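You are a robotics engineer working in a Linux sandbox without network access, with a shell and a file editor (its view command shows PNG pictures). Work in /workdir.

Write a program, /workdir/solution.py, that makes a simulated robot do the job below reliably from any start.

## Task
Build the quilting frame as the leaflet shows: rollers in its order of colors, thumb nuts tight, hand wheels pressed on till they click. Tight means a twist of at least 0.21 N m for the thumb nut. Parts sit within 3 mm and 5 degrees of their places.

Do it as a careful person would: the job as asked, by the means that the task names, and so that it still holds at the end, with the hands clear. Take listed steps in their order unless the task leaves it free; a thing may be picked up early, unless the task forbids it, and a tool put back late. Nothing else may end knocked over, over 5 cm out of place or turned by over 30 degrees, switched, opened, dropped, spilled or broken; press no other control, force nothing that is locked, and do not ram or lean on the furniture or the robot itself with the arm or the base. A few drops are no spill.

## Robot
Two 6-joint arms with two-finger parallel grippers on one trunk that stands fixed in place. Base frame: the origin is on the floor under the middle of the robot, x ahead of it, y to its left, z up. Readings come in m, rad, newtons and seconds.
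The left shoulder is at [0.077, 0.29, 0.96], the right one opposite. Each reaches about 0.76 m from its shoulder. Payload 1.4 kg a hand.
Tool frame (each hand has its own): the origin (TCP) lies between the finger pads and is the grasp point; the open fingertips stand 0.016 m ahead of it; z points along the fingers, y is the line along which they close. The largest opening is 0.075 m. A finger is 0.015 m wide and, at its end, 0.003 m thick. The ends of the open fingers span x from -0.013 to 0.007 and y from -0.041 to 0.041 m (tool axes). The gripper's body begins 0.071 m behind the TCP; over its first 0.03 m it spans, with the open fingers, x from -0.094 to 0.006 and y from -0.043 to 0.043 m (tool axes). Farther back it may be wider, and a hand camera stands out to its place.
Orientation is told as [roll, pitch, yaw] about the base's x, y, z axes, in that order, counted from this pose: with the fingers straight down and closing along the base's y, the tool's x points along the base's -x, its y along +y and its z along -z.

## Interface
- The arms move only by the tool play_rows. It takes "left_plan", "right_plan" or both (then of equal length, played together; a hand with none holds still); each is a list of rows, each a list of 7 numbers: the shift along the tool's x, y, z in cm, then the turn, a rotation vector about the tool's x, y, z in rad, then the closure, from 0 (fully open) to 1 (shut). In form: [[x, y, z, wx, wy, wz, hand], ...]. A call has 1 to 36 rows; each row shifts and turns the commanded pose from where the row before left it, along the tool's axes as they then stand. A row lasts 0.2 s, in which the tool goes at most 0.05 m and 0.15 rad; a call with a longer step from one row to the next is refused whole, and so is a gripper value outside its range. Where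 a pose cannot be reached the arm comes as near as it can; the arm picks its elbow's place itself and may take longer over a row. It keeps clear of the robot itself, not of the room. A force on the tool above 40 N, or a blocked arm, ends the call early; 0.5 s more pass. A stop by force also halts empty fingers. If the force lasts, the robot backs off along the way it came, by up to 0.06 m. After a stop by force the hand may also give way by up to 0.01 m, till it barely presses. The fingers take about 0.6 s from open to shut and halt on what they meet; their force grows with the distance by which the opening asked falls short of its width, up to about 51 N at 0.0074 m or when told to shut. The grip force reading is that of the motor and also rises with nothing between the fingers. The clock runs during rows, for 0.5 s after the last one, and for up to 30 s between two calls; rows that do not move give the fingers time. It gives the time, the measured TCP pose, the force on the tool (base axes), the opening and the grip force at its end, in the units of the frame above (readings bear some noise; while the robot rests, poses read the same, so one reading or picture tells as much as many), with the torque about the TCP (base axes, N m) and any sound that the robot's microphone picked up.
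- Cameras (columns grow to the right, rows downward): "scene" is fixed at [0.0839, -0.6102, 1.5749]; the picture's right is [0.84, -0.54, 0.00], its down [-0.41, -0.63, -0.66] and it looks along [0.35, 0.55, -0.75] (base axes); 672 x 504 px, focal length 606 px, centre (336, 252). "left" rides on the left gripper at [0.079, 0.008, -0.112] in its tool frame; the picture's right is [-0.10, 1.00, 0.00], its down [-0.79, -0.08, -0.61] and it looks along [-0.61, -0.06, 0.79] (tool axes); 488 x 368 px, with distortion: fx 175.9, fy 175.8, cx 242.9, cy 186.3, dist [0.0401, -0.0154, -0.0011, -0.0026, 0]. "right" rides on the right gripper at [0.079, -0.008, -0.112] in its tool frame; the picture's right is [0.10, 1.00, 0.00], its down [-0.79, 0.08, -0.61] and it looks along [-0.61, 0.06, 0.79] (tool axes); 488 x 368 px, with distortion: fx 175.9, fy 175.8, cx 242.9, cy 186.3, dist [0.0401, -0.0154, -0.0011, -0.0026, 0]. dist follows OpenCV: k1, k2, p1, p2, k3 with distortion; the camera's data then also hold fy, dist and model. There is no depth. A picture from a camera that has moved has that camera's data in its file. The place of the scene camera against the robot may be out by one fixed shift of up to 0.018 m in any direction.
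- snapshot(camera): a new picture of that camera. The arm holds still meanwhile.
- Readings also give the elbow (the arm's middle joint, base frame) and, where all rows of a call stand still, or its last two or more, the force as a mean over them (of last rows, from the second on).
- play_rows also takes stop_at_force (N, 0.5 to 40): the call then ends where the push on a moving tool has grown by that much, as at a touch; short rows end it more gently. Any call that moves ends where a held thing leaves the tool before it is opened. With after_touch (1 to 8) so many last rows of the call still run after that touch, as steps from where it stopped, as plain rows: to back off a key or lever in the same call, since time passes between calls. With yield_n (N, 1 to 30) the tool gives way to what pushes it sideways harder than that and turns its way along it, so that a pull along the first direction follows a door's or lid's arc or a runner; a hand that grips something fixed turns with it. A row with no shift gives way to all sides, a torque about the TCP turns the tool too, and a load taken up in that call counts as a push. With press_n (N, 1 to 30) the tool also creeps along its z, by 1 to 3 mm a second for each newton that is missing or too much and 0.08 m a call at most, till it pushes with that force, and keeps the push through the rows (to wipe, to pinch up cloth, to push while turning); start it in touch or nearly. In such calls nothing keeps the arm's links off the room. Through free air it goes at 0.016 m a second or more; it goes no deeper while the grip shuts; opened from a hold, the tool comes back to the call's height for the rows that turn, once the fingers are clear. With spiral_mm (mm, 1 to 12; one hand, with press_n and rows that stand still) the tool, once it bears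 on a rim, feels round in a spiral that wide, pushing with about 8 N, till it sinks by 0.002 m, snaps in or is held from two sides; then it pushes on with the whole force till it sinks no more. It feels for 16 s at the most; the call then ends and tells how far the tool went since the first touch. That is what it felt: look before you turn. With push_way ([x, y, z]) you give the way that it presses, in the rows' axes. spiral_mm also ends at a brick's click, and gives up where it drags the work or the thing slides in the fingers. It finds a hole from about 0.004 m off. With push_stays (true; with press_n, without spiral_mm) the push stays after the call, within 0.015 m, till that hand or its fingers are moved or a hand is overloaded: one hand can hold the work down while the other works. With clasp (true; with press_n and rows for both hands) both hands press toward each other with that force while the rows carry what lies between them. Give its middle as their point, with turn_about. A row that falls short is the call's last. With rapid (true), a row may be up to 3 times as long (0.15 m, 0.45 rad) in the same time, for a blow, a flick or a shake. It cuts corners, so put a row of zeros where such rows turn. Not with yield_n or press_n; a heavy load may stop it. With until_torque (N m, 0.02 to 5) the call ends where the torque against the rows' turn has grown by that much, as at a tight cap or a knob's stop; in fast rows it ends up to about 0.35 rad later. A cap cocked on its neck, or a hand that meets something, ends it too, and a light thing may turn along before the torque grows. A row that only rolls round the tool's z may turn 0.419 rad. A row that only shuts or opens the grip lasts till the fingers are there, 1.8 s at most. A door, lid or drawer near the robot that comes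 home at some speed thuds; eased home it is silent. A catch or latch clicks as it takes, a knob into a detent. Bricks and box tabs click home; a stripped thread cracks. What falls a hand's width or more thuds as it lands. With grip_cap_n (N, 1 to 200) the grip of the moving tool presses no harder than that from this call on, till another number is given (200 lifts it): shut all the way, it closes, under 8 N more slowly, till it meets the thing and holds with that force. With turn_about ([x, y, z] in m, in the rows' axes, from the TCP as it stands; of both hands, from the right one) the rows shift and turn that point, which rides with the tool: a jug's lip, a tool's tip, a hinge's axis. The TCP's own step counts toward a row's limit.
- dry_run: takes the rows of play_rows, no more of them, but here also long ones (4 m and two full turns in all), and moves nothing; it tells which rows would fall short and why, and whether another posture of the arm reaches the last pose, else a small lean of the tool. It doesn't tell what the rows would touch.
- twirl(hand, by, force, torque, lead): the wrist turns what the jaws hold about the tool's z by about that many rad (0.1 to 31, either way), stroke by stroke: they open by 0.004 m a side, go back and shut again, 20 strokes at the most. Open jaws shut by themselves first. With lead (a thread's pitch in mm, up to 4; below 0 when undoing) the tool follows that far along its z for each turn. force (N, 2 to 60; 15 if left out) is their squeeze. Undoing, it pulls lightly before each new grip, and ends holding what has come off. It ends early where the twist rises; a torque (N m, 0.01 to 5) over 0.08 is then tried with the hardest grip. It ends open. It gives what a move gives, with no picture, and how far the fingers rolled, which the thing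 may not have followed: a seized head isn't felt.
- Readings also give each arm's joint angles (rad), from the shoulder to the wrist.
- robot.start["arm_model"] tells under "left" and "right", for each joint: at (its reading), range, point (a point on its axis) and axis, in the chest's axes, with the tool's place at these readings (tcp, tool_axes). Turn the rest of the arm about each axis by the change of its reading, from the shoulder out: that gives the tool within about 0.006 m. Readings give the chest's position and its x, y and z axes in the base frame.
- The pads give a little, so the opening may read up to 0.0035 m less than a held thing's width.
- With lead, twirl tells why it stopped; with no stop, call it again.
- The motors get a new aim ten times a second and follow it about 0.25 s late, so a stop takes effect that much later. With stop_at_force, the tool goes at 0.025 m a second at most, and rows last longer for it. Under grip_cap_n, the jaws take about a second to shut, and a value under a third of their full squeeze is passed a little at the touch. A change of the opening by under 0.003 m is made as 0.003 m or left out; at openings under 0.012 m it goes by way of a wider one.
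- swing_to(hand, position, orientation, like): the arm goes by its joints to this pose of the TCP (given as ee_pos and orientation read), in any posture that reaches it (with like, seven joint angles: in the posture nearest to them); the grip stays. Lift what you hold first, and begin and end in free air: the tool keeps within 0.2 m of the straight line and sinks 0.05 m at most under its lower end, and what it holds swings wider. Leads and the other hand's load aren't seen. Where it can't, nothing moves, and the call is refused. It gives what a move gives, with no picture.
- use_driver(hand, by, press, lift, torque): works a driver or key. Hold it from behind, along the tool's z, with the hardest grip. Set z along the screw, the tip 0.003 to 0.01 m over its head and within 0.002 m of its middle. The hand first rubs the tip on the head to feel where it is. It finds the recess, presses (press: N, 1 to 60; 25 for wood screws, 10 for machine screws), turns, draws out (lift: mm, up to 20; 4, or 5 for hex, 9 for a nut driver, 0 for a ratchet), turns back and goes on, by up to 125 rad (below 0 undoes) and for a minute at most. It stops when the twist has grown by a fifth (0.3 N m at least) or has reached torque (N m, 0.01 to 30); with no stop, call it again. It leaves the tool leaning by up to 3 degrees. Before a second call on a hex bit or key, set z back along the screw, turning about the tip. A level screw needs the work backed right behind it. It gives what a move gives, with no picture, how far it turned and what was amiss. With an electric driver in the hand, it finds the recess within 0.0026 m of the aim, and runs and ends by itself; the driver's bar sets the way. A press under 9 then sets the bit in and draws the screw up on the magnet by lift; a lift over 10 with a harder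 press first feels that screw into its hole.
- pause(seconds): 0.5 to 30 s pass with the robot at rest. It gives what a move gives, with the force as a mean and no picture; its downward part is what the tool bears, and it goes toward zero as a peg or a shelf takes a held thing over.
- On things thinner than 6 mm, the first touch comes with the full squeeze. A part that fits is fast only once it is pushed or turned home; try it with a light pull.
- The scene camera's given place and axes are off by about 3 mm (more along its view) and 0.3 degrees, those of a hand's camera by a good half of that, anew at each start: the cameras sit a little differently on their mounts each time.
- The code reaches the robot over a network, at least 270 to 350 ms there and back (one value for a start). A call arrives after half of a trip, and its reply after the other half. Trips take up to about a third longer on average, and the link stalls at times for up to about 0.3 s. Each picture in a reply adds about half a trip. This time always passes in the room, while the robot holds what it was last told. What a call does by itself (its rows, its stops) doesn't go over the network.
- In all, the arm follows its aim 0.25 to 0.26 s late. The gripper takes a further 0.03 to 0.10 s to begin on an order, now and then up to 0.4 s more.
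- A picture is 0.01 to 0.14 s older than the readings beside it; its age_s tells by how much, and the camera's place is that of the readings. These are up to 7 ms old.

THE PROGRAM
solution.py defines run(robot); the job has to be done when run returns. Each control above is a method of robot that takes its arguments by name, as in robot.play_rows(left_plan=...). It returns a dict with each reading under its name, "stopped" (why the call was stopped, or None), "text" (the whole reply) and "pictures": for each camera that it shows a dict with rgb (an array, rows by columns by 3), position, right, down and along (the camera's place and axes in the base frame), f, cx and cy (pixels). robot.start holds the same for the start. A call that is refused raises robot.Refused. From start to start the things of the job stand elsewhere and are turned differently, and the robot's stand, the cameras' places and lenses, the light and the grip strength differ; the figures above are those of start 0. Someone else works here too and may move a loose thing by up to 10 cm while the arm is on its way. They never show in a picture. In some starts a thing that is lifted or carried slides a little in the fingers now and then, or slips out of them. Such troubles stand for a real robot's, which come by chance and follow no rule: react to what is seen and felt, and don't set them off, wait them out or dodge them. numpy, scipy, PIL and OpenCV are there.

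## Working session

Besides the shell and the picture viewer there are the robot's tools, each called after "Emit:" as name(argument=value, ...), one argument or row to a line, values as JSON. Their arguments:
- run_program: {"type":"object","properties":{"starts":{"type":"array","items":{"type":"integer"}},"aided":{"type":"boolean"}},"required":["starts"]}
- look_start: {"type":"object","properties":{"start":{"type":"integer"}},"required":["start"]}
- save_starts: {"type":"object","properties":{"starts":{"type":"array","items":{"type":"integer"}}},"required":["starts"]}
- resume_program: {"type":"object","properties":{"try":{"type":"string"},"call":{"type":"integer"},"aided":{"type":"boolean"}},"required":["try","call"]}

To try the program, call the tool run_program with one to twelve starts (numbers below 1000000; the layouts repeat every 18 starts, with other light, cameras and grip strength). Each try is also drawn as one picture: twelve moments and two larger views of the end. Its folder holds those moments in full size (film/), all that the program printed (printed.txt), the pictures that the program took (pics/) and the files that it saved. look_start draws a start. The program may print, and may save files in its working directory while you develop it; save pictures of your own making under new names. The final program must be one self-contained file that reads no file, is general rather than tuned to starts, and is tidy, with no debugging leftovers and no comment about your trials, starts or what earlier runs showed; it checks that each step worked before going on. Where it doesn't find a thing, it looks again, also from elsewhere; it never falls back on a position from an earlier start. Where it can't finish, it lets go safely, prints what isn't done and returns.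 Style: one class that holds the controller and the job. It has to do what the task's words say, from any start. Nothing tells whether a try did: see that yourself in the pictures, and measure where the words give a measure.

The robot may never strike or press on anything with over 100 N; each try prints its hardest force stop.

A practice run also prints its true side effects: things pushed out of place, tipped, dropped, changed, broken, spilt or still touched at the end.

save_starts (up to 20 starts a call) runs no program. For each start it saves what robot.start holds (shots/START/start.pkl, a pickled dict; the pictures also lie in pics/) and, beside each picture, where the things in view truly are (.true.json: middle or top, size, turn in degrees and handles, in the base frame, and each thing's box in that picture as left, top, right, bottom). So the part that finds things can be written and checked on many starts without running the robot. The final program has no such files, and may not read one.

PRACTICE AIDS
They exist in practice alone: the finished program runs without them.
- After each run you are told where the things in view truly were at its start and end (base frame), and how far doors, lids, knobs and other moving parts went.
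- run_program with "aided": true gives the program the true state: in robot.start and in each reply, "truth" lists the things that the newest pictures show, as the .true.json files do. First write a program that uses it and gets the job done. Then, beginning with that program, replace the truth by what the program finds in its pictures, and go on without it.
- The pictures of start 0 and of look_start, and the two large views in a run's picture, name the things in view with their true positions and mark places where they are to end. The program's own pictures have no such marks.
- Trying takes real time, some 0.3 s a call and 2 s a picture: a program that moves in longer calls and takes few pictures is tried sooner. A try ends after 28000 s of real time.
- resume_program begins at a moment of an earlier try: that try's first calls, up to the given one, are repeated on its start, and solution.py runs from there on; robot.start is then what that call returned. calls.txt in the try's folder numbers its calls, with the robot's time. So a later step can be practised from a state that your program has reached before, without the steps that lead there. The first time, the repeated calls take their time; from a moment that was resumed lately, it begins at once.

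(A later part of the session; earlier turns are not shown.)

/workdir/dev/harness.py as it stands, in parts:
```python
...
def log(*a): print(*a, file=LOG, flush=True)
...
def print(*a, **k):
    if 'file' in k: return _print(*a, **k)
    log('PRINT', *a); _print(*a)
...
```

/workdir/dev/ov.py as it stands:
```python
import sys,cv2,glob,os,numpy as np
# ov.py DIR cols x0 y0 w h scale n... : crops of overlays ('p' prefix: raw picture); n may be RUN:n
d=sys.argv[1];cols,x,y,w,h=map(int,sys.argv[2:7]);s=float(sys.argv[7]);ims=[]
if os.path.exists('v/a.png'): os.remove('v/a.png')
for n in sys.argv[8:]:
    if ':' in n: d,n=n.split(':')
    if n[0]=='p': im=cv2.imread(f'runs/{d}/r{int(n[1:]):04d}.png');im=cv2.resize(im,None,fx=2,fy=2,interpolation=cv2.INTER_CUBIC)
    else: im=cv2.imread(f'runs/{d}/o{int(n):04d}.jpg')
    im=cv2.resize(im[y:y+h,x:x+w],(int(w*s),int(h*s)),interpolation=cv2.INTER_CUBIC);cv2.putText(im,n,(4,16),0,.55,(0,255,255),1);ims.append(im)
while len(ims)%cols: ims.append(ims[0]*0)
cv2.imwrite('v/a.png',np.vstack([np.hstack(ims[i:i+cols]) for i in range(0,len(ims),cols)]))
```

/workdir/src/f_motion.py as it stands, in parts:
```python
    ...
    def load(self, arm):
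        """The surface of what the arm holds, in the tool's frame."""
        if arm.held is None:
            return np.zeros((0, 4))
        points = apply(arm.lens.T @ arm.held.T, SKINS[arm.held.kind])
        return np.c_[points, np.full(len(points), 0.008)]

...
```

Emit:
run_program(
  starts=[0,8,10,12,13,14],
  aided=true,
)

```text
start 0: the program ran to its end; ended at 1194 s after 555 calls; force stops 0; side effects: none; picture: runs/024_start0/film.png
truly, at the start (base frame, m): frame base middle [0.548, -0.017, 0.792], turned -86.0 degrees; side cheek middle [0.537, -0.19, 0.767], turned -87.0 degrees; cap rail middle [0.533, -0.309, 0.747], turned -87.0 degrees; side cheek middle [0.545, -0.259, 0.767], turned -86.0 degrees; cap rail middle [0.507, -0.365, 0.747], turned -95.0 degrees; orange roller middle [0.551, 0.154, 0.76], turned -89.0 degrees; white roller middle [0.551, 0.258, 0.76], turned -89.0 degrees; blue roller middle [0.551, 0.206, 0.76], turned -89.0 degrees; washer middle [0.492, 0.433, 0.756], turned -6.0 degrees; washer middle [0.546, 0.427, 0.756], turned -6.0 degrees; washer middle [0.6, 0.421, 0.756], turned -6.0 degrees; washer middle [0.653, 0.415, 0.756], turned -6.0 degrees; hand wheel middle [0.418, 0.333, 0.749], turned 0.0 degrees; hand wheel middle [0.572, 0.337, 0.749], turned 7.0 degrees; hand wheel middle [0.691, 0.352, 0.749], turned 23.0 degrees; thumb nut middle [0.481, -0.429, 0.748], turned -30.0 degrees
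truly, at the end (base frame, m): frame base middle [0.523, -0.014, 0.792], turned -107.0 degrees; side cheek middle [0.551, 0.081, 0.785], turned -106.0 degrees; cap rail middle [0.494, -0.111, 0.82], turned -107.0 degrees; side cheek middle [0.493, -0.111, 0.785], turned -107.0 degrees; cap rail middle [0.551, 0.082, 0.82], turned -106.0 degrees; orange roller middle [0.464, -0.006, 0.806], turned -17.0 degrees; white roller middle [0.52, -0.021, 0.806], turned -17.0 degrees; blue roller middle [0.576, -0.037, 0.806], turned -17.0 degrees; washer middle [0.405, -0.084, 0.828], turned -61.0 degrees; washer middle [0.463, 0.107, 0.828], turned -58.0 degrees; washer middle [0.583, -0.136, 0.828], turned -60.0 degrees; washer middle [0.64, 0.055, 0.828], turned -56.0 degrees; hand wheel middle [0.418, 0.333, 0.749], turned 0.0 degrees; hand wheel middle [0.572, 0.337, 0.749], turned 7.0 degrees; hand wheel middle [0.691, 0.352, 0.749], turned 23.0 degrees; thumb nut middle [0.641, 0.055, 0.839], turned -114.0 degrees
Mishap: a nut does not follow the fingers.
Mishap: the nut has moved.
Mishap: a nut does not follow the fingers.
Mishap: a nut does not follow the fingers.
Mishap: the nut has moved.
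Mishap: a nut does not follow the fingers.
Mishap: the nut has moved.
Giving up: the nut has moved.
Not done: nut, nut, nut, nut, wheel, wheel, wheel.

start 8: the program ran to its end; ended at 1639 s after 677 calls; force stops 0; side effects: none; picture: runs/024_start8/film.png
truly, at the start (base frame, m): frame base middle [0.543, -0.009, 0.792], turned -93.0 degrees; side cheek middle [0.525, -0.183, 0.767], turned -94.0 degrees; cap rail middle [0.484, -0.308, 0.747], turned -90.0 degrees; side cheek middle [0.541, -0.242, 0.767], turned -96.0 degrees; cap rail middle [0.56, -0.348, 0.747], turned -89.0 degrees; orange roller middle [0.537, 0.171, 0.76], turned -95.0 degrees; white roller middle [0.547, 0.275, 0.76], turned -95.0 degrees; blue roller middle [0.542, 0.223, 0.76], turned -95.0 degrees; washer middle [0.426, 0.413, 0.756], turned 19.0 degrees; washer middle [0.477, 0.431, 0.756], turned 19.0 degrees; washer middle [0.529, 0.448, 0.756], turned 19.0 degrees; washer middle [0.58, 0.465, 0.756], turned 19.0 degrees; hand wheel middle [0.498, 0.348, 0.749], turned 6.0 degrees; hand wheel middle [0.555, 0.341, 0.749], turned 0.0 degrees; hand wheel middle [0.701, 0.353, 0.749], turned -19.0 degrees; thumb nut middle [0.473, -0.394, 0.748], turned -12.0 degrees
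truly, at the end (base frame, m): frame base middle [0.48, -0.001, 0.792], turned -93.0 degrees; side cheek middle [0.475, -0.1, 0.785], turned -93.0 degrees; cap rail middle [0.484, 0.099, 0.82], turned -93.0 degrees; side cheek middle [0.485, 0.099, 0.785], turned -93.0 degrees; cap rail middle [0.477, -0.1, 0.82], turned -93.0 degrees; orange roller middle [0.422, -0.004, 0.806], turned -3.0 degrees; white roller middle [0.479, -0.007, 0.806], turned -3.0 degrees; blue roller middle [0.537, -0.011, 0.806], turned -3.0 degrees; washer middle [0.393, 0.103, 0.828], turned -22.0 degrees; washer middle [0.383, -0.096, 0.828], turned -32.0 degrees; washer middle [0.578, 0.095, 0.828], turned -34.0 degrees; hand wheel middle [0.498, 0.348, 0.749], turned 6.0 degrees; hand wheel middle [0.555, 0.341, 0.749], turned 0.0 degrees; hand wheel middle [0.701, 0.353, 0.749], turned -19.0 degrees; thumb nut middle [0.473, -0.394, 0.748], turned -12.0 degrees; thumb nut middle [0.578, 0.095, 0.837], turned 43.0 degrees
The rail catches on its way in.
The washer catches on its way in.
Mishap: the nut is no longer in its place.
Mishap: a nut does not follow the fingers.
Mishap: the nut has moved.
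Mishap: a nut does not follow the fingers.
Mishap: the right arm finds no free way.
Mishap: the right arm finds no free way.
Mishap: the right arm finds no free way.
Mishap: the right arm finds no free way.
Mishap: the right arm finds no free way.
Mishap: the right arm finds no free way.
Giving up: the right arm finds no free way.
Not done: nut, nut, nut, wheel, wheel, wheel.

start 10: the program ran to its end; ended at 574 s after 202 calls; force stops 0; side effects: none; picture: runs/024_start10/film.png
truly, at the start (base frame, m): frame base middle [0.54, -0.018, 0.792], turned -93.0 degrees; side cheek middle [0.529, -0.201, 0.767], turned -94.0 degrees; cap rail middle [0.529, -0.321, 0.747], turned -89.0 degrees; side cheek middle [0.555, -0.257, 0.767], turned -85.0 degrees; cap rail middle [0.579, -0.37, 0.747], turned -91.0 degrees; orange roller middle [0.549, 0.166, 0.76], turned -86.0 degrees; white roller middle [0.541, 0.27, 0.76], turned -86.0 degrees; blue roller middle [0.545, 0.218, 0.76], turned -86.0 degrees; washer middle [0.526, 0.415, 0.756], turned 0.0 degrees; washer middle [0.58, 0.415, 0.756], turned 0.0 degrees; washer middle [0.634, 0.415, 0.756], turned 0.0 degrees; washer middle [0.688, 0.416, 0.756], turned 0.0 degrees; hand wheel middle [0.431, 0.375, 0.749], turned -16.0 degrees; hand wheel middle [0.519, 0.349, 0.749], turned 23.0 degrees; hand wheel middle [0.722, 0.333, 0.749], turned 35.0 degrees; thumb nut middle [0.429, -0.419, 0.748], turned 18.0 degrees
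truly, at the end (base frame, m): frame base middle [0.53, -0.038, 0.792], turned -107.0 degrees; side cheek middle [0.56, 0.058, 0.785], turned -107.0 degrees; cap rail middle [0.529, -0.321, 0.747], turned -89.0 degrees; side cheek middle [0.502, -0.133, 0.785], turned -107.0 degrees; cap rail middle [0.579, -0.37, 0.747], turned -91.0 degrees; orange roller middle [0.48, -0.029, 0.816], turned -20.0 degrees; white roller middle [0.541, 0.268, 0.76], turned -86.0 degrees; blue roller middle [0.545, 0.216, 0.76], turned -86.0 degrees; washer middle [0.526, 0.415, 0.756], turned 0.0 degrees; washer middle [0.58, 0.415, 0.756], turned 0.0 degrees; washer middle [0.634, 0.415, 0.756], turned 0.0 degrees; washer middle [0.688, 0.416, 0.756], turned 0.0 degrees; hand wheel middle [0.431, 0.375, 0.749], turned -16.0 degrees; hand wheel middle [0.519, 0.349, 0.749], turned 23.0 degrees; hand wheel middle [0.722, 0.333, 0.749], turned 35.0 degrees; thumb nut middle [0.429, -0.419, 0.748], turned 18.0 degrees
Mishap: the orange does not sit in its place.
Mishap: the orange lies where no hand can take it.
Mishap: the orange lies where no hand can take it.
Mishap: the orange lies where no hand can take it.
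Mishap: the orange lies where no hand can take it.
Mishap: the orange lies where no hand can take it.
Mishap: the orange lies where no hand can take it.
Giving up: the orange lies where no hand can take it.
Not done: orange, white, blue, rail, rail, washer, washer, washer, washer, nut, nut, nut, nut, wheel, wheel, wheel.

start 12: the program ran to its end; ended at 161 s after 64 calls; force stops 0; side effects: none; picture: runs/024_start12/film.png
truly, at the start (base frame, m): frame base middle [0.56, 0.002, 0.792], turned -89.0 degrees; side cheek middle [0.501, -0.181, 0.767], turned -82.0 degrees; cap rail middle [0.569, -0.305, 0.747], turned -88.0 degrees; side cheek middle [0.533, -0.244, 0.767], turned -94.0 degrees; cap rail middle [0.606, -0.349, 0.747], turned -91.0 degrees; orange roller middle [0.55, 0.175, 0.76], turned -93.0 degrees; white roller middle [0.555, 0.279, 0.76], turned -93.0 degrees; blue roller middle [0.552, 0.227, 0.76], turned -93.0 degrees; washer middle [0.439, 0.413, 0.756], turned 25.0 degrees; washer middle [0.488, 0.436, 0.756], turned 25.0 degrees; washer middle [0.537, 0.458, 0.756], turned 25.0 degrees; washer middle [0.586, 0.481, 0.756], turned 25.0 degrees; hand wheel middle [0.467, 0.347, 0.749], turned -1.0 degrees; hand wheel middle [0.55, 0.346, 0.749], turned -21.0 degrees; hand wheel middle [0.657, 0.352, 0.749], turned 8.0 degrees; thumb nut middle [0.448, -0.363, 0.748], turned -36.0 degrees
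truly, at the end (base frame, m): frame base middle [0.56, 0.002, 0.792], turned -89.0 degrees; side cheek middle [0.505, -0.184, 0.767], turned -85.0 degrees; cap rail middle [0.569, -0.305, 0.747], turned -88.0 degrees; side cheek middle [0.56, 0.103, 0.785], turned -89.0 degrees; cap rail middle [0.606, -0.349, 0.747], turned -91.0 degrees; orange roller middle [0.55, 0.175, 0.76], turned -93.0 degrees; white roller middle [0.555, 0.279, 0.76], turned -93.0 degrees; blue roller middle [0.552, 0.227, 0.76], turned -93.0 degrees; washer middle [0.439, 0.413, 0.756], turned 25.0 degrees; washer middle [0.488, 0.436, 0.756], turned 25.0 degrees; washer middle [0.537, 0.458, 0.756], turned 25.0 degrees; washer middle [0.586, 0.481, 0.756], turned 25.0 degrees; hand wheel middle [0.467, 0.347, 0.749], turned -1.0 degrees; hand wheel middle [0.55, 0.346, 0.749], turned -21.0 degrees; hand wheel middle [0.657, 0.352, 0.749], turned 8.0 degrees; thumb nut middle [0.448, -0.363, 0.748], turned -36.0 degrees
Mishap: an arm was stopped on its way: stopped in row 6 (right hand): the held thing left the tool; the commanded pose is now the measured one.
Mishap: the cheek lies where no hand can take it.
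Mishap: the cheek lies where no hand can take it.
Mishap: the cheek lies where no hand can take it.
Mishap: the cheek lies where no hand can take it.
Mishap: the cheek lies where no hand can take it.
Mishap: the cheek lies where no hand can take it.
Giving up: the cheek lies where no hand can take it.
Not done: cheek, orange, white, blue, rail, rail, washer, washer, washer, washer, nut, nut, nut, nut, wheel, wheel, wheel.

start 13: the program ran to its end; ended at 1163 s after 560 calls; force stops 0; side effects: none; picture: runs/024_start13/film.png
truly, at the start (base frame, m): frame base middle [0.534, -0.014, 0.792], turned -95.0 degrees; side cheek middle [0.545, -0.179, 0.767], turned -89.0 degrees; cap rail middle [0.58, -0.316, 0.747], turned -91.0 degrees; side cheek middle [0.504, -0.24, 0.767], turned -87.0 degrees; cap rail middle [0.519, -0.367, 0.747], turned -92.0 degrees; orange roller middle [0.558, 0.177, 0.76], turned -93.0 degrees; white roller middle [0.564, 0.28, 0.76], turned -93.0 degrees; blue roller middle [0.561, 0.229, 0.76], turned -93.0 degrees; washer middle [0.446, 0.46, 0.756], turned -15.0 degrees; washer middle [0.499, 0.446, 0.756], turned -15.0 degrees; washer middle [0.551, 0.432, 0.756], turned -15.0 degrees; washer middle [0.603, 0.419, 0.756], turned -15.0 degrees; hand wheel middle [0.447, 0.352, 0.749], turned -23.0 degrees; hand wheel middle [0.564, 0.35, 0.749], turned 5.0 degrees; hand wheel middle [0.674, 0.352, 0.749], turned 15.0 degrees; thumb nut middle [0.422, -0.42, 0.748], turned -18.0 degrees
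truly, at the end (base frame, m): frame base middle [0.542, 0.001, 0.792], turned -111.0 degrees; side cheek middle [0.506, -0.092, 0.785], turned -110.0 degrees; cap rail middle [0.507, -0.093, 0.82], turned -111.0 degrees; side cheek middle [0.577, 0.094, 0.785], turned -111.0 degrees; cap rail middle [0.578, 0.094, 0.82], turned -111.0 degrees; orange roller middle [0.485, 0.014, 0.806], turned -21.0 degrees; white roller middle [0.539, -0.006, 0.806], turned -21.0 degrees; blue roller middle [0.593, -0.025, 0.806], turned -21.0 degrees; washer middle [0.42, -0.059, 0.828], turned -156.0 degrees; washer middle [0.491, 0.127, 0.828], turned -21.0 degrees; washer middle [0.593, -0.125, 0.828], turned -66.0 degrees; washer middle [0.664, 0.061, 0.828], turned -59.0 degrees; hand wheel middle [0.447, 0.352, 0.749], turned -23.0 degrees; hand wheel middle [0.564, 0.35, 0.749], turned 5.0 degrees; hand wheel middle [0.674, 0.352, 0.749], turned 15.0 degrees; thumb nut middle [0.422, -0.42, 0.748], turned -18.0 degrees
The washer catches on its way in.
The washer catches on its way in.
The washer catches on its way in.
Mishap: a nut does not follow the fingers.
Mishap: the nut has moved.
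Mishap: a nut does not follow the fingers.
Mishap: the nut has moved.
Mishap: a nut does not follow the fingers.
Mishap: a nut does not follow the fingers.
Mishap: a nut does not follow the fingers.
Giving up: a nut does not follow the fingers.
Not done: nut, nut, nut, nut, wheel, wheel, wheel.

start 14: the program ran to its end; ended at 1216 s after 539 calls; force stops 0; side effects: none; picture: runs/024_start14/film.png
truly, at the start (base frame, m): frame base middle [0.56, -0.015, 0.792], turned -90.0 degrees; side cheek middle [0.539, -0.2, 0.767], turned -85.0 degrees; cap rail middle [0.515, -0.29, 0.747], turned -89.0 degrees; side cheek middle [0.56, -0.246, 0.767], turned -90.0 degrees; cap rail middle [0.581, -0.333, 0.747], turned -89.0 degrees; orange roller middle [0.552, 0.169, 0.76], turned -86.0 degrees; white roller middle [0.545, 0.273, 0.76], turned -86.0 degrees; blue roller middle [0.548, 0.221, 0.76], turned -86.0 degrees; washer middle [0.48, 0.458, 0.756], turned -13.0 degrees; washer middle [0.532, 0.446, 0.756], turned -13.0 degrees; washer middle [0.585, 0.433, 0.756], turned -13.0 degrees; washer middle [0.637, 0.421, 0.756], turned -13.0 degrees; hand wheel middle [0.446, 0.348, 0.749], turned 7.0 degrees; hand wheel middle [0.498, 0.352, 0.749], turned -6.0 degrees; hand wheel middle [0.62, 0.352, 0.749], turned 25.0 degrees; thumb nut middle [0.421, -0.397, 0.748], turned -10.0 degrees
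truly, at the end (base frame, m): frame base middle [0.49, -0.033, 0.792], turned -101.0 degrees; side cheek middle [0.508, 0.065, 0.785], turned 80.0 degrees; cap rail middle [0.508, 0.065, 0.82], turned -101.0 degrees; side cheek middle [0.471, -0.131, 0.785], turned -100.0 degrees; cap rail middle [0.471, -0.132, 0.82], turned -101.0 degrees; orange roller middle [0.431, -0.029, 0.806], turned -10.0 degrees; white roller middle [0.488, -0.039, 0.806], turned -11.0 degrees; blue roller middle [0.544, -0.051, 0.806], turned -11.0 degrees; washer middle [0.486, 0.469, 0.755], turned -31.0 degrees; washer middle [0.557, 0.353, 0.741], turned 97.0 degrees; washer middle [0.599, 0.047, 0.828], turned -53.0 degrees; washer middle [0.562, -0.149, 0.828], turned -53.0 degrees; hand wheel middle [0.446, 0.348, 0.749], turned 7.0 degrees; hand wheel middle [0.498, 0.352, 0.749], turned -6.0 degrees; hand wheel middle [0.49, 0.2, 0.754], turned -6.0 degrees; thumb nut middle [0.421, -0.397, 0.748], turned -10.0 degrees
The washer catches on its way in.
The washer catches on its way in.
The washer catches on its way in.
The washer catches on its way in.
The washer catches on its way in.
Mishap: the washer does not go in.
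Mishap: the fingers shut to 0.0072 m on the washer.
Mishap: the washer is no longer in its place.
Mishap: the washer lies where no hand can take it.
Mishap: the washer lies where no hand can take it.
Mishap: the washer lies where no hand can take it.
Mishap: the washer lies where no hand can take it.
Giving up: the washer lies where no hand can take it.
Not done: washer, washer, nut, nut, nut, nut, wheel, wheel, wheel.
```

```bash
cd /workdir && cat > dev/f.sh <<'E'
#!/bin/bash
# f.sh RUN pattern after [nth] [width]: compact log from the nth match of pattern on
n=$(grep -nE "$2" /workdir/runs/$1/log.txt | sed -n ${4:-1}p | cut -d: -f1); b=${6:-0}
sed -n "$((n-b)),$((n+$3))p" /workdir/runs/$1/log.txt | sed -E 's/ jump \[[^]]*\].*(held moved)/ \1/; s/ t=[0-9]+ w=[0-9]+//; s/ +/ /g' | cut -c1-${5:-150}
E
chmod +x dev/f.sh; for s in 0 8 13 14; do grep -E "SLIDE|LEAFLET|lost \[" runs/024_start$s/log.txt | cut -c1-170; done; dev/f.sh 024_start0 STROKES 32; echo; dev/f.sh 024_start13 STROKES 12
```

```text
[16 t=37 w=78] LEAFLET (0.060764524311890215, ('orange', 'white', 'blue')) (0.5228354570065963, ('orange', 'blue', 'white'))
[16 t=37 w=78] lost ['leaflet']
[79 t=185 w=194] SLIDE (array([ 0.518, -0.059]), -24) [0.71]
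[208 t=453 w=413] SLIDE (array([ 0.488, -0.039]), -9) [0.5]
[16 t=37 w=82] LEAFLET (0.03617565011377013, ('orange', 'white', 'blue')) (0.47371612509574335, ('orange', 'blue', 'white'))
[16 t=37 w=82] lost ['leaflet']
[79 t=192 w=215] SLIDE (array([ 0.524, -0.034]), -19) [0.77]
[189 t=419 w=408] SLIDE (array([ 0.465, -0.013]), -1) [0.56]
[16 t=36 w=77] LEAFLET (0.04916966181205237, ('orange', 'white', 'blue')) (0.4925034934297775, ('orange', 'blue', 'white'))
[16 t=36 w=77] lost ['leaflet']
[79 t=185 w=195] SLIDE (array([ 0.521, -0.013]), -19) [0.76]
[189 t=398 w=371] SLIDE (array([ 0.506, -0.013]), -10) [0.52]
[16 t=38 w=86] LEAFLET (0.02851266877999531, ('orange', 'white', 'blue')) (0.48570934613182626, ('orange', 'blue', 'white'))
[16 t=38 w=86] lost ['leaflet']
[99 t=245 w=229] SLIDE (array([ 0.527, -0.035]), -25) [0.73]
[209 t=464 w=422] SLIDE (array([ 0.497, -0.034]), -10) [0.55]
[468 t=986 w=963] FIND washer lost ['0.16/0.26', '0.13/0.23', '0.13/0.23', '0.13/0.19']
[503 t=1087 w=1029] FIND washer lost ['0.20/0.30', '0.15/0.25', '0.10/0.20', '0.12/0.18']
[423] STROKES left span 110 tilt 55
[426] look 426 left jump [0.086 0.459 0.402 0.074 0.042 0.028] bl8/57 ch6/18 ra5/64 cr9/99 st0/84 wh8/40 wh10/25 nu7/40 wa6/21
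[428] steer l err [-0.4 -1. -1.6 -0.4 0.3 -0. ] F [0.2, 0.0, 2.1] z 129.3
[429] look 429 left jump [ 0.64 0.006 0.251 0.05 -0.052 0.027] bl8/96 ch6/23 ra6/70 cr9/73 wh5/16 st0/78 wh8/35 wh9/23 nu8/33 wa7/22
[430] steer l err [-0.1 -0.9 1.5 -0.4 0.1 -0. ] F [4.3, -3.1, 1.3] z 123.6
[431] steer l err [ 0.1 -1.1 -0. -0.5 -0.1 -0. ] F [0.3, -0.3, 2.0] z 113.4
[432] jaws [('l', 0, 0.0262, 51.4)]
[433] stroke turned 1.89 left 5.70 False [0.09, 0.36, 0.11]
[434] jaws [('l', 0.0406, 0.041, 0.1)]
[436] jaws [('l', 0, 0.0266, 51.3)]
[437] stroke turned 1.87 left 5.40 False [-0.18, 0.43, 0.16]
[438] jaws [('l', 0.0406, 0.0405, 0.0)]
[440] jaws [('l', 0, 0.0248, 50.6)]
[441] stroke turned 1.87 left 5.10 False [0.0, 0.5, 0.16]
[442] jaws [('l', 0.0406, 0.041, 0.6)]
[444] jaws [('l', 0, 0.0195, 51.3)]
PRINT Mishap: a nut does not follow the fingers.
[446] jaws [('l', 0.0294, 0.0293, 0.1)]
[447] STROKES left span 110 tilt 55
[449] look 449 left jump [-0.483 -0.35 -1.367 -0.06 0.121 0.025] bl9/91 ch6/23 ra6/70 cr9/81 wh7/15 st0/82 wh9/40 wh10/24 nu5/35 wa6/18
PRINT Mishap: the nut has moved.
[449] STROKES left span 100 tilt 55
[451] look 451 left jump [ 0.572 0.254 0.127 -0.031 0.013 0.075] bl8/53 ch5/17 ra6/62 cr9/88 st0/72 wh8/40 wh9/27 nu7/40 wa6/20
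[453] steer l err [ 1. -1.1 4.7 0. -0.1 0.1] F [-6.8, 4.4, 0.5] z 134.7
[454] look 454 left jump [ 0.319 0.248 0.976 0.011 -0.005 0.052] bl8/78 ch4/19 ra6/69 cr9/76 st0/66 wh8/43 wh9/26 nu7/37 wa6/22
[455] steer l err [ 1.2 -0.8 7.5 0. -0.2 0.2] F [-1.0, 0.1, 2.2] z 128.7
[456] steer l err [ 1.2 -0.6 4.3 -0.2 -0.6 0.2] F [2.1, -2.0, 1.6] z 116.8
[457] jaws [('l', 0, 0.0269, 51.0)]
[458] stroke turned 1.71 left 4.83 False [-0.05, 0.35, 0.11]
[459] jaws [('l', 0.0406, 0.0408, 0.0)]
[461] jaws [('l', 0, 0.0269, 51.4)]
[462] stroke turned 1.71 left 4.56 False [-0.16, 0.4, 0.1]
[463] jaws [('l', 0.0406, 0.0408, 0.1)]

[437] STROKES left span 110 tilt 55
[440] look 440 left jump [0.69 1.053 0.117 0.113 0.042 0.092] bl8/52 ch5/28 ra6/67 cr9/95 st0/42 wh9/41 wh9/29 nu8/40 wa6/20
[442] steer l err [ 0.3 -0.2 -0.6 0.1 0.3 -0.3] F [-2.9, 1.9, 1.3] z 130.4
[443] look 443 left jump [0.508 0.3 0.423 0.019 0.004 0.081] bl8/102 ch3/42 ra5/78 cr9/71 wh6/16 st0/38 wh8/41 wh9/29 nu8/30 wa6/21
[444] steer l err [ 0.8 -0.4 2.5 0. 0.2 -0.2] F [-0.5, 0.1, 2.3] z 124.7
[445] steer l err [ 1. -0.8 1.5 -0. 0.1 -0.3] F [0.4, 0.6, 1.5] z 115.0
[446] jaws [('l', 0, 0.0264, 56.3)]
[447] stroke turned 1.88 left 5.70 False [0.0, 0.39, 0.11]
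[448] jaws [('l', 0.0406, 0.0402, 0.0)]
[450] jaws [('l', 0, 0.0248, 55.5)]
[451] stroke turned 1.88 left 5.40 False [-0.11, 0.47, 0.1]
[452] jaws [('l', 0.0406, 0.0408, 0.0)]
[454] jaws [('l', 0, 0.0248, 55.5)]
```

```bash
cd /workdir && dev/f.sh 024_start0 SLIDE 16 2 170 | grep -vE "steer"; dev/f.sh 024_start13 SLIDE 16 2 170 | grep -E "truth|SLIDE"; python3 - <<'E'
import pickle
for run in ('024_start0','024_start13','024_start14'):
  rec=pickle.load(open(f'/workdir/runs/{run}/rec.pkl','rb'))
  for name0 in ('frame base','strip'):
    last=None;out=[]
    for n,name,kw,r in rec:
        for t in r.get('truth') or []:
            if name0 in t['name']:
                s=(*t['centre'][:2],t['yaw'])
                if last is None or max(abs(s[0]-last[0]),abs(s[1]-last[1]))>.003 or abs(s[2]-last[2])>1.5: out.append((n,*s)); last=s
    print(run,name0,out)
E
```

```text
[208] SLIDE (array([ 0.488, -0.039]), -9) [0.5]
[210] look 210 left jump [-0.225 0.243 0.163 0.045 -0.049 0.008] ba9/311 or7/193 bl9/103 ch5/109 ch6/104 ra8/62 ra8/40 cr8/160 wh8/150 nu9/8 nu8/15 nu6/17
[213] look 213 left jump [ 0.026 0.061 0.157 -0.064 -0.024 0.022] ba9/327 or7/169 bl9/88 ch4/183 ch6/78 ra9/42 ra9/5 cr8/138 wh7/159 nu9/15 nu6/15 nu8/10
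[217] look 217 right jump [ 0.109 0.508 0.445 -0.031 0.059 0.009] ba9/280 or9/181 bl9/99 ch7/93 ch4/164 ra9/129 ra9/106 wh6/140 nu8/27 nu9/22
[220] look 220 right jump [ 0.475 0.43 1.126 0.109 -0.164 -0.085] ba9/337 or9/157 bl8/102 ch7/74 ch5/178 ra9/131 ra9/103 wh6/138 nu8/28 nu9/23
[223] jaws [('l', 0, 0.0197, 50.4), ('r', 0, 0.0197, 51.0)]
[227] jaws [('l', 0.034, 0.0338, 0.0), ('r', 0.034, 0.0338, 0.1)]
[229] look 229 left jump [ 0.296 0.116 0.03 -0.005 0.139 -0.019] ba4/238 or7/199 bl9/98 ch3/154 ch4/94 ra7/22 ra8/58 cr8/191 wh8/159 st9/32 wh9/47 wh10/34 nu8/17 nu8/14 w
[230] look 230 right jump [ 0.041 -0.277 0.676 -0.015 0.24 0.065] ba5/300 or8/196 bl9/89 ch7/118 ch3/168 ra9/148 ra9/134 cr7/35 wh8/143 nu9/14 nu8/36 nu9/28 nu8/15
[230] truth base belief-true [-2. -1.9 -0. ] yaw -8.4 [0.496, -0.034, 0.792] -99.0 0 [0.74, 0.845]
[230] PUT rail [0. 0.1 0.073]
[189] SLIDE (array([ 0.506, -0.013]), -10) [0.52]
[211] truth base belief-true [ 1.1 2.1 -0. ] yaw -10.4 [0.508, -0.015, 0.792] -101.0 0 [0.74, 0.845]
024_start0 frame base [(1, 0.548, -0.017, -86.0), (95, 0.524, -0.052, -112.0), (96, 0.521, -0.055, -113.0), (224, 0.5, -0.037, -101.0), (225, 0.496, -0.034, -99.0), (433, 0.498, -0.03, -100.0), (437, 0.501, -0.027, -100.0), (441, 0.505, -0.028, -103.0), (470, 0.508, -0.024, -103.0), (478, 0.511, -0.023, -105.0), (490, 0.514, -0.022, -106.0), (497, 0.52, -0.02, -106.0), (529, 0.519, -0.016, -105.0), (538, 0.522, -0.016, -107.0)]
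024_start0 strip []
024_start13 frame base [(1, 0.534, -0.014, -95.0), (95, 0.525, -0.014, -106.0), (96, 0.522, -0.014, -107.0), (205, 0.512, -0.014, -103.0), (206, 0.508, -0.015, -101.0), (447, 0.512, -0.011, -102.0), (455, 0.516, -0.008, -104.0), (458, 0.519, -0.006, -104.0), (482, 0.522, -0.004, -105.0), (498, 0.525, -0.002, -107.0), (502, 0.528, -0.003, -108.0), (525, 0.531, -0.001, -108.0), (537, 0.538, -0.001, -111.0), (558, 0.542, 0.001, -111.0)]
024_start13 strip []
024_start14 frame base [(1, 0.56, -0.015, -90.0), (115, 0.522, -0.032, -112.0), (116, 0.519, -0.034, -114.0), (225, 0.493, -0.034, -103.0), (226, 0.489, -0.033, -101.0)]
024_start14 strip []
```

```bash
cd /workdir && grep -nE "TAKE washer|PRINT|SEATED washer|SETDOWN" runs/024_start14/log.txt | cut -c1-140 | head -20; for s in 0 13 14; do grep -oE "^\[[0-9]+|st[0-9]+/[0-9]+|TAKE washer" runs/024_start$s/log.txt | tr '\n' ' ' | sed -E 's/(\[[0-9]+ )+(\[[0-9]+ )/\2/g' | cut -c150-900; echo; done
```

```text
38:[27 t=87 w=111] SETDOWN [ 0.406 -0.125  0.74 ]
301:[292 t=631 w=580] TAKE washer [0.595 0.434 0.755] left merit 0.82 [-6.309  0.    10.011] tilt 35
325:[319 t=684 w=631] SEATED washer out 0.6 match 0.57 shown 17
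329:[319 t=684 w=632] TAKE washer [0.648 0.422 0.755] left merit 0.69 [-8.426  0.     8.071] tilt 50
353:[345 t=733 w=683] SEATED washer out 0.8 match 0.57 shown 23
357:[345 t=733 w=684] TAKE washer [0.542 0.447 0.755] left merit 0.99 [-2.847  0.    11.625] tilt 15
377:PRINT The washer catches on its way in.
388:PRINT The washer catches on its way in.
399:PRINT The washer catches on its way in.
410:PRINT The washer catches on its way in.
421:PRINT The washer catches on its way in.
422:PRINT Mishap: the washer does not go in.
423:[412 t=847 w=864] SETDOWN [0.567 0.353 0.74 ]
432:[420 t=866 w=884] TAKE washer [0.49  0.459 0.755] left merit 0.99 [-0.  0. 12.] tilt 0
439:PRINT Mishap: the fingers shut to 0.0072 m on the washer.
442:[431 t=894 w=906] TAKE washer [0.488 0.464 0.755] left merit 0.98 [-0.  0. 12.] tilt 0
444:PRINT Mishap: the washer is no longer in its place.
466:PRINT Mishap: the washer lies where no hand can take it.
488:PRINT Mishap: the washer lies where no hand can take it.
510:PRINT Mishap: the washer lies where no hand can take it.
/8 [69 st7/4 [81 st9/60 [84 st9/53 [104 st9/55 [107 st9/37 [112 st9/54 [133 st6/178 [136 st5/175 [141 st6/174 [152 st7/6 [157 st7/5 [160 st6/9 [162 st6/144 [165 st9/103 [170 st7/142 [172 st8/33 [178 st8/20 [181 st8/62 [184 st9/82 [189 st8/78 [191 st7/15 [191 st7/16 [194 st7/10 [200 st6/5 [208 st7/18 [229 st9/32 [243 st9/46 [246 st9/40 [252 st9/39 [258 st8/34 [261 st9/43 [291 TAKE washer [294 st9/77 [297 st8/88 [302 st9/82 [318 TAKE washer [320 st8/72 [323 st5/96 [328 st8/73 [344 TAKE washer [346 st9/133 [349 st9/151 [354 st9/127 [370 TAKE washer [372 st8/113 [375 st7/123 [380 st0/126 [409 st0/87 [412 st0/87 [418 st0/88 [420 st0/86 [423 st0/92 [426 st0/84 [429 st0/78 [449 st0/82 [451 st0/72 [454 st0/66 [500 st0/62 [503 st0/63 [509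 st0/65 [511

[141 st6/147 [143 st8/4 [152 st6/6 [157 st7/3 [160 st7/6 [162 st7/77 [165 st7/46 [170 st6/66 [172 st7/29 [175 st7/38 [181 st7/44 [186 st6/30 [189 st7/23 [210 st7/11 [224 st8/21 [227 st7/14 [233 st8/12 [239 st7/5 [242 st8/16 [272 TAKE washer [275 st8/69 [278 st6/124 [283 st8/78 [321 TAKE washer [323 st7/127 [326 st6/170 [331 st8/133 [358 TAKE washer [360 st9/118 [363 st7/138 [368 st8/119 [368 st8/118 [384 TAKE washer [386 st7/224 [389 st7/263 [394 st1/200 [423 st0/63 [426 st0/59 [432 st0/61 [434 st0/59 [437 st0/63 [440 st0/42 [443 st0/38 [461 st0/38 [463 st0/36 [466 st0/35 [508 st0/36 [510 st0/25 [513 st0/19 [543 st0/16 [546 st0/16 [552 st0/19 [558 

t8/67 [127 st8/39 [132 st7/60 [153 st5/196 [156 st5/169 [161 st5/193 [163 st7/8 [166 st7/9 [172 st7/17 [177 st7/16 [180 st7/13 [182 st5/151 [185 st7/109 [190 st5/145 [192 st6/39 [195 st6/42 [201 st6/53 [206 st6/40 [209 st6/33 [230 st8/14 [244 st9/31 [247 st9/29 [253 st9/24 [259 st9/23 [262 st9/30 [292 TAKE washer [295 st7/89 [298 st5/126 [303 st7/90 [319 TAKE washer [321 st6/71 [324 st5/133 [329 st6/80 [345 TAKE washer [347 st7/136 [350 st5/143 [355 st1/153 [355 st1/152 [414 st1/129 [420 st1/139 [420 TAKE washer [422 st2/71 [425 st2/52 [431 TAKE washer [433 st1/50 [439 st1/58 [439 st0/90 [439 st1/86 [453 st1/4 [453 st0/18 [453 st1/160 [453 st1/97 [453 st1/68 [468 st1/7 [468 st3/20 [468 st0/79 [468 st1/113 [468 st1/96 [468 st1/69 [474 st1/60 
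```

```bash
cd /workdir && dev/f.sh 024_start14 "TAKE washer" 21 3 150; dev/f.sh 024_start0 "TAKE washer" 10 4 150; python3 dev/ov.py 024_start14 3 300 200 400 400 1.1 347 350 355 024_start0:372 375 380
```

```text
[345] TAKE washer [0.542 0.447 0.755] left merit 0.99 [-2.847 0. 11.625] tilt 15
[347] look 347 left jump [-0.555 0.89 -0.323 0.116 0.017 0.267] cr7/137 st7/136 wh8/42 wh7/45 wa8/29 wa8/42
[349] steer l err [ 2. 0.4 1.7 0.1 -0.3 -0.1] F [-0.7, 0.7, 2.0] z 40.0
[350] look 350 left jump [ 0.323 0.073 0.964 -0.045 -0.048 0.048] cr6/110 st5/143 wh7/46 wh5/47 wa8/28 wa7/41
[351] steer l err [-0.3 -1.4 -0.1 -0.2 -0.3 0.2] F [-0.2, 0.0, 0.3] z 32.4
[352] steer l err [ 0.8 -0.1 0.5 -0.2 -0.2 0.3] F [-5.7, -1.3, 1.3] z 27.1
[353] jaws [('l', 0, 0.0192, 59.8)]
[355] look 355 left held moved [-0.028 -0.043 -0.007 -0.004 0.001 0.001]
[355] look 355 left held moved [ 0.631 3.365 1.012 1.485 -0.086 -0.039]
[355] truth washer belief-true [ 7.7 -1.2 3.6] yaw 28.9 [0.539, 0.448, 0.821] 4.0 0 [0.82, 0.822]
[357] look 357 left held moved [ 0.208 0.018 0.565 0.218 -0.015 -0.013]
[358] steer l err [-0.2 0.3 -0.1 0.1 -0.1 -0.3] F [-1.2, 0.0, 2.8] z 127.0
[359] steer l err [-0.7 0.4 -0.8 0.2 0.1 -0.3] F [0.2, 0.1, 2.3] z 122.3
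[360] look 360 left held moved [ 0.032 -0.005 0.157 0.04 0.023 0.033]
[361] steer l err [ 0.1 0.3 -0.9 0.2 -0.1 -0.2] F [0.2, -0.7, 1.5] z 119.3
[362] steer l err [ 0.1 0.1 0.3 0.2 -0.2 -0.2] F [-0.3, 0.2, 1.5] z 117.5
[363] steer l err [-0.1 -0.2 2.4 0.2 -0.2 -0.3] F [1.8, 0.0, 11.0] z 116.6
[364] steer l err [-0.3 -0.1 4.6 0.2 -0.2 -0.3] F [-0.4, 0.5, 16.4] z 115.8
[365] steer l err [-0.3 -0. 6.7 0.2 -0.2 -0.3] F [-1.9, 0.5, 22.6] z 114.9
[366] look 366 left held moved [-0.007 -0.01 0.108 -0.039 0.05 0.068]
PRINT The washer catches on its way in.
[368] look 368 left held moved [-0.002 -0.039 0.322 0.188 -0.01 -0.004]
[370] TAKE washer [0.492 0.432 0.755] left merit 0.68 [-4.649 0. 10.969] tilt 25
[372] look 372 left jump [-0.3 0.334 1.171 -0.043 -0.185 0.001] cr8/102 st8/113 wh8/47 wh9/32 wa9/29
[374] steer l err [ 0.2 -0.6 0.5 -0.1 -0. 0. ] F [0.4, -0.4, 3.0] z 39.0
[375] look 375 left jump [-0.434 -0.014 0.513 -0.054 -0.022 0.028] cr7/54 st7/123 wh7/49 wh9/33 wa6/25
[376] steer l err [ 0.1 -0.5 -0.8 -0.1 -0. 0.1] F [-1.1, 0.1, 2.3] z 31.5
[377] steer l err [-0.2 -0.5 -0.3 -0.1 0.1 0.1] F [-3.2, -1.0, 2.2] z 25.7
[378] jaws [('l', 0, 0.0206, 51.0)]
[380] look 380 left held moved [0.105 1.066 0.109 0.091 0.006 0.02 ]
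[380] truth washer belief-true [-0.6 -1.4 1. ] yaw 39.8 [0.495, 0.433, 0.822] -2.0 0 [0.821, 0.823]
[382] look 382 left held moved [ 0.109 0.233 0.072 -0.412 0.058 0.075]
[383] steer l err [-1.9 -0.3 -1.8 0.1 -0.1 -0.4] F [5.2, -8.7, 0.0] z 124.8
```

View /workdir/v/a.png

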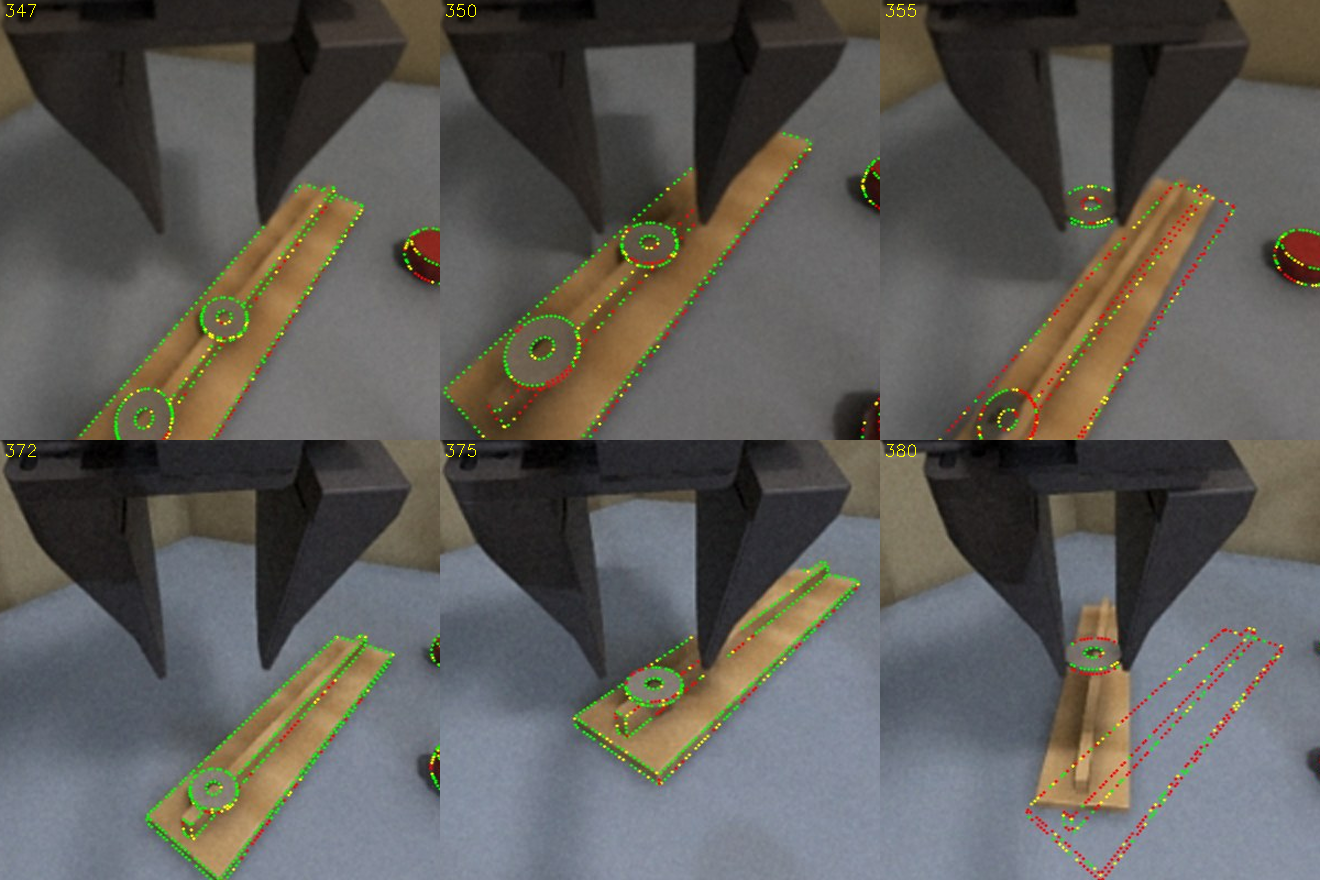

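```bash
cd /workdir && for s in 13 8; do grep -B9 "washer catches" runs/024_start$s/log.txt | sed -E 's/ jump \[[^]]*\].* (wa[0-9]+\/[0-9]+).*(held moved)/ \1 \2/; s/ t=[0-9]+ w=[0-9]+//; s/ +/ /g' | cut -c1-110 | grep -E "look|PRINT"; done; python3 dev/ov.py 024_start14 4 410 280 160 160 2.1 357 360 366 368 024_start13:285 288 293 296
```

```text
[288] look 288 left wa8/22 held moved [ 0.026 0.036 0.042 -0.084 0.01 0.016]
[294] look 294 left wa7/22 held moved [-0.005 -0.014 0.046 -0.043 0.003 0.001]
PRINT The washer catches on its way in.
[299] look 299 left wa7/21 held moved [-0.003 0.005 0.049 -0.154 0.008 -0.005]
[305] look 305 left wa9/22 held moved [ 0.003 0.007 -0.004 -0.119 0.015 0.025]
PRINT The washer catches on its way in.
[336] look 336 left wa9/12 held moved [-0.023 0.017 0.033 -0.271 0.022 0.032]
[342] look 342 left wa6/14 held moved [ 0.079 0.434 0.005 0.504 -0.042 -0.066]
PRINT The washer catches on its way in.
[383] look 383 left wa6/9 held moved [ 0.056 0.068 0.017 -0.169 0.031 0.038]
[389] look 389 left wa5/8 held moved [-0.083 -0.541 -0.045 0.257 -0.027 -0.027]
PRINT The washer catches on its way in.[ WARN:0@0.047] global loadsave.cpp:275 findDecoder imread_('runs/024_start13/o0293.jpg'): can't open/read file: check file path/integrity
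Traceback (most recent call last):
  File "/workdir/dev/ov.py", line 9, in <module>
    im=cv2.resize(im[y:y+h,x:x+w],(int(w*s),int(h*s)),interpolation=cv2.INTER_CUBIC);cv2.putText(im,n,(4,16),0,.55,(0,255,255),1);ims.append(im)
                  ~~^^^^^^^^^^^^^
TypeError: 'NoneType' object is not subscriptable
```

View /workdir/v/a.png

```text
The path /workdir/v/a.png does not exist. Please provide a valid path.
```

```bash
cd /workdir && dev/f.sh 024_start13 "washer catches" 0 1 110 10; dev/f.sh 024_start13 "washer catches" 0 3 110 8;  python3 dev/ov.py 024_start14 4 410 280 160 160 2.1 357 360 366 368 024_start13:288 294 336 342
```

```text
[285] look 285 left held moved [-0.091 -0.041 0.012 0.319 -0.031 -0.041]
[286] steer l err [-0.8 -1.4 -0. -0.1 0.2 -0.1] F [0.0, -0.6, -1.4] z 126.3
[287] steer l err [ 0.1 -1.3 1.6 -0.2 -0. -0.1] F [5.7, -4.5, 0.0] z 123.9
[288] look 288 left held moved [ 0.026 0.036 0.042 -0.084 0.01 0.016]
[289] steer l err [ 0.6 0.1 1.2 -0.1 -0.1 0. ] F [6.5, -3.8, 1.6] z 120.5
[290] steer l err [ 1. -0. 0.3 -0.2 -0.2 0. ] F [4.1, -1.2, 0.2] z 116.6
[291] steer l err [ 0.1 0.7 -1.5 -0. -0.1 0.2] F [6.4, -3.1, -0.2] z 111.8
[292] steer l err [ 3.2 -0.6 2.8 -0.3 -0.6 0.2] F [-4.7, 1.8, 0.9] z 113.1
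[293] steer l err [ 3.6 -1.9 5.5 -0.5 -1. 0.1] F [4.0, -2.2, 6.6] z 112.8
[294] look 294 left held moved [-0.005 -0.014 0.046 -0.043 0.003 0.001]
PRINT The washer catches on its way in.
[335] steer l err [ 1.8 0.8 1.3 0.1 -0.3 -0.1] F [5.8, -5.4, 0.8] z 121.6
[336] look 336 left held moved [-0.023 0.017 0.033 -0.271 0.022 0.032]
[337] steer l err [ 4.6 -1.4 2.7 -0.5 -0.7 0.5] F [1.5, -1.3, 1.2] z 120.0
[338] steer l err [ 1.8 0. -0.4 0. -0. 0.4] F [5.3, -4.3, -1.3] z 113.9
[339] steer l err [ 2.2 -0.6 1.9 -0.3 -0.4 0.4] F [7.4, -5.9, -0.7] z 113.2
[340] steer l err [ 3.4 -1.9 4.2 -0.7 -0.9 0.4] F [8.4, -5.6, 2.8] z 112.5
[341] steer l err [ 3. -1.9 5.9 -0.8 -0.9 0.3] F [5.7, -4.6, 2.9] z 111.2
[342] look 342 left held moved [ 0.079 0.434 0.005 0.504 -0.042 -0.066]
PRINT The washer catches on its way in.
```

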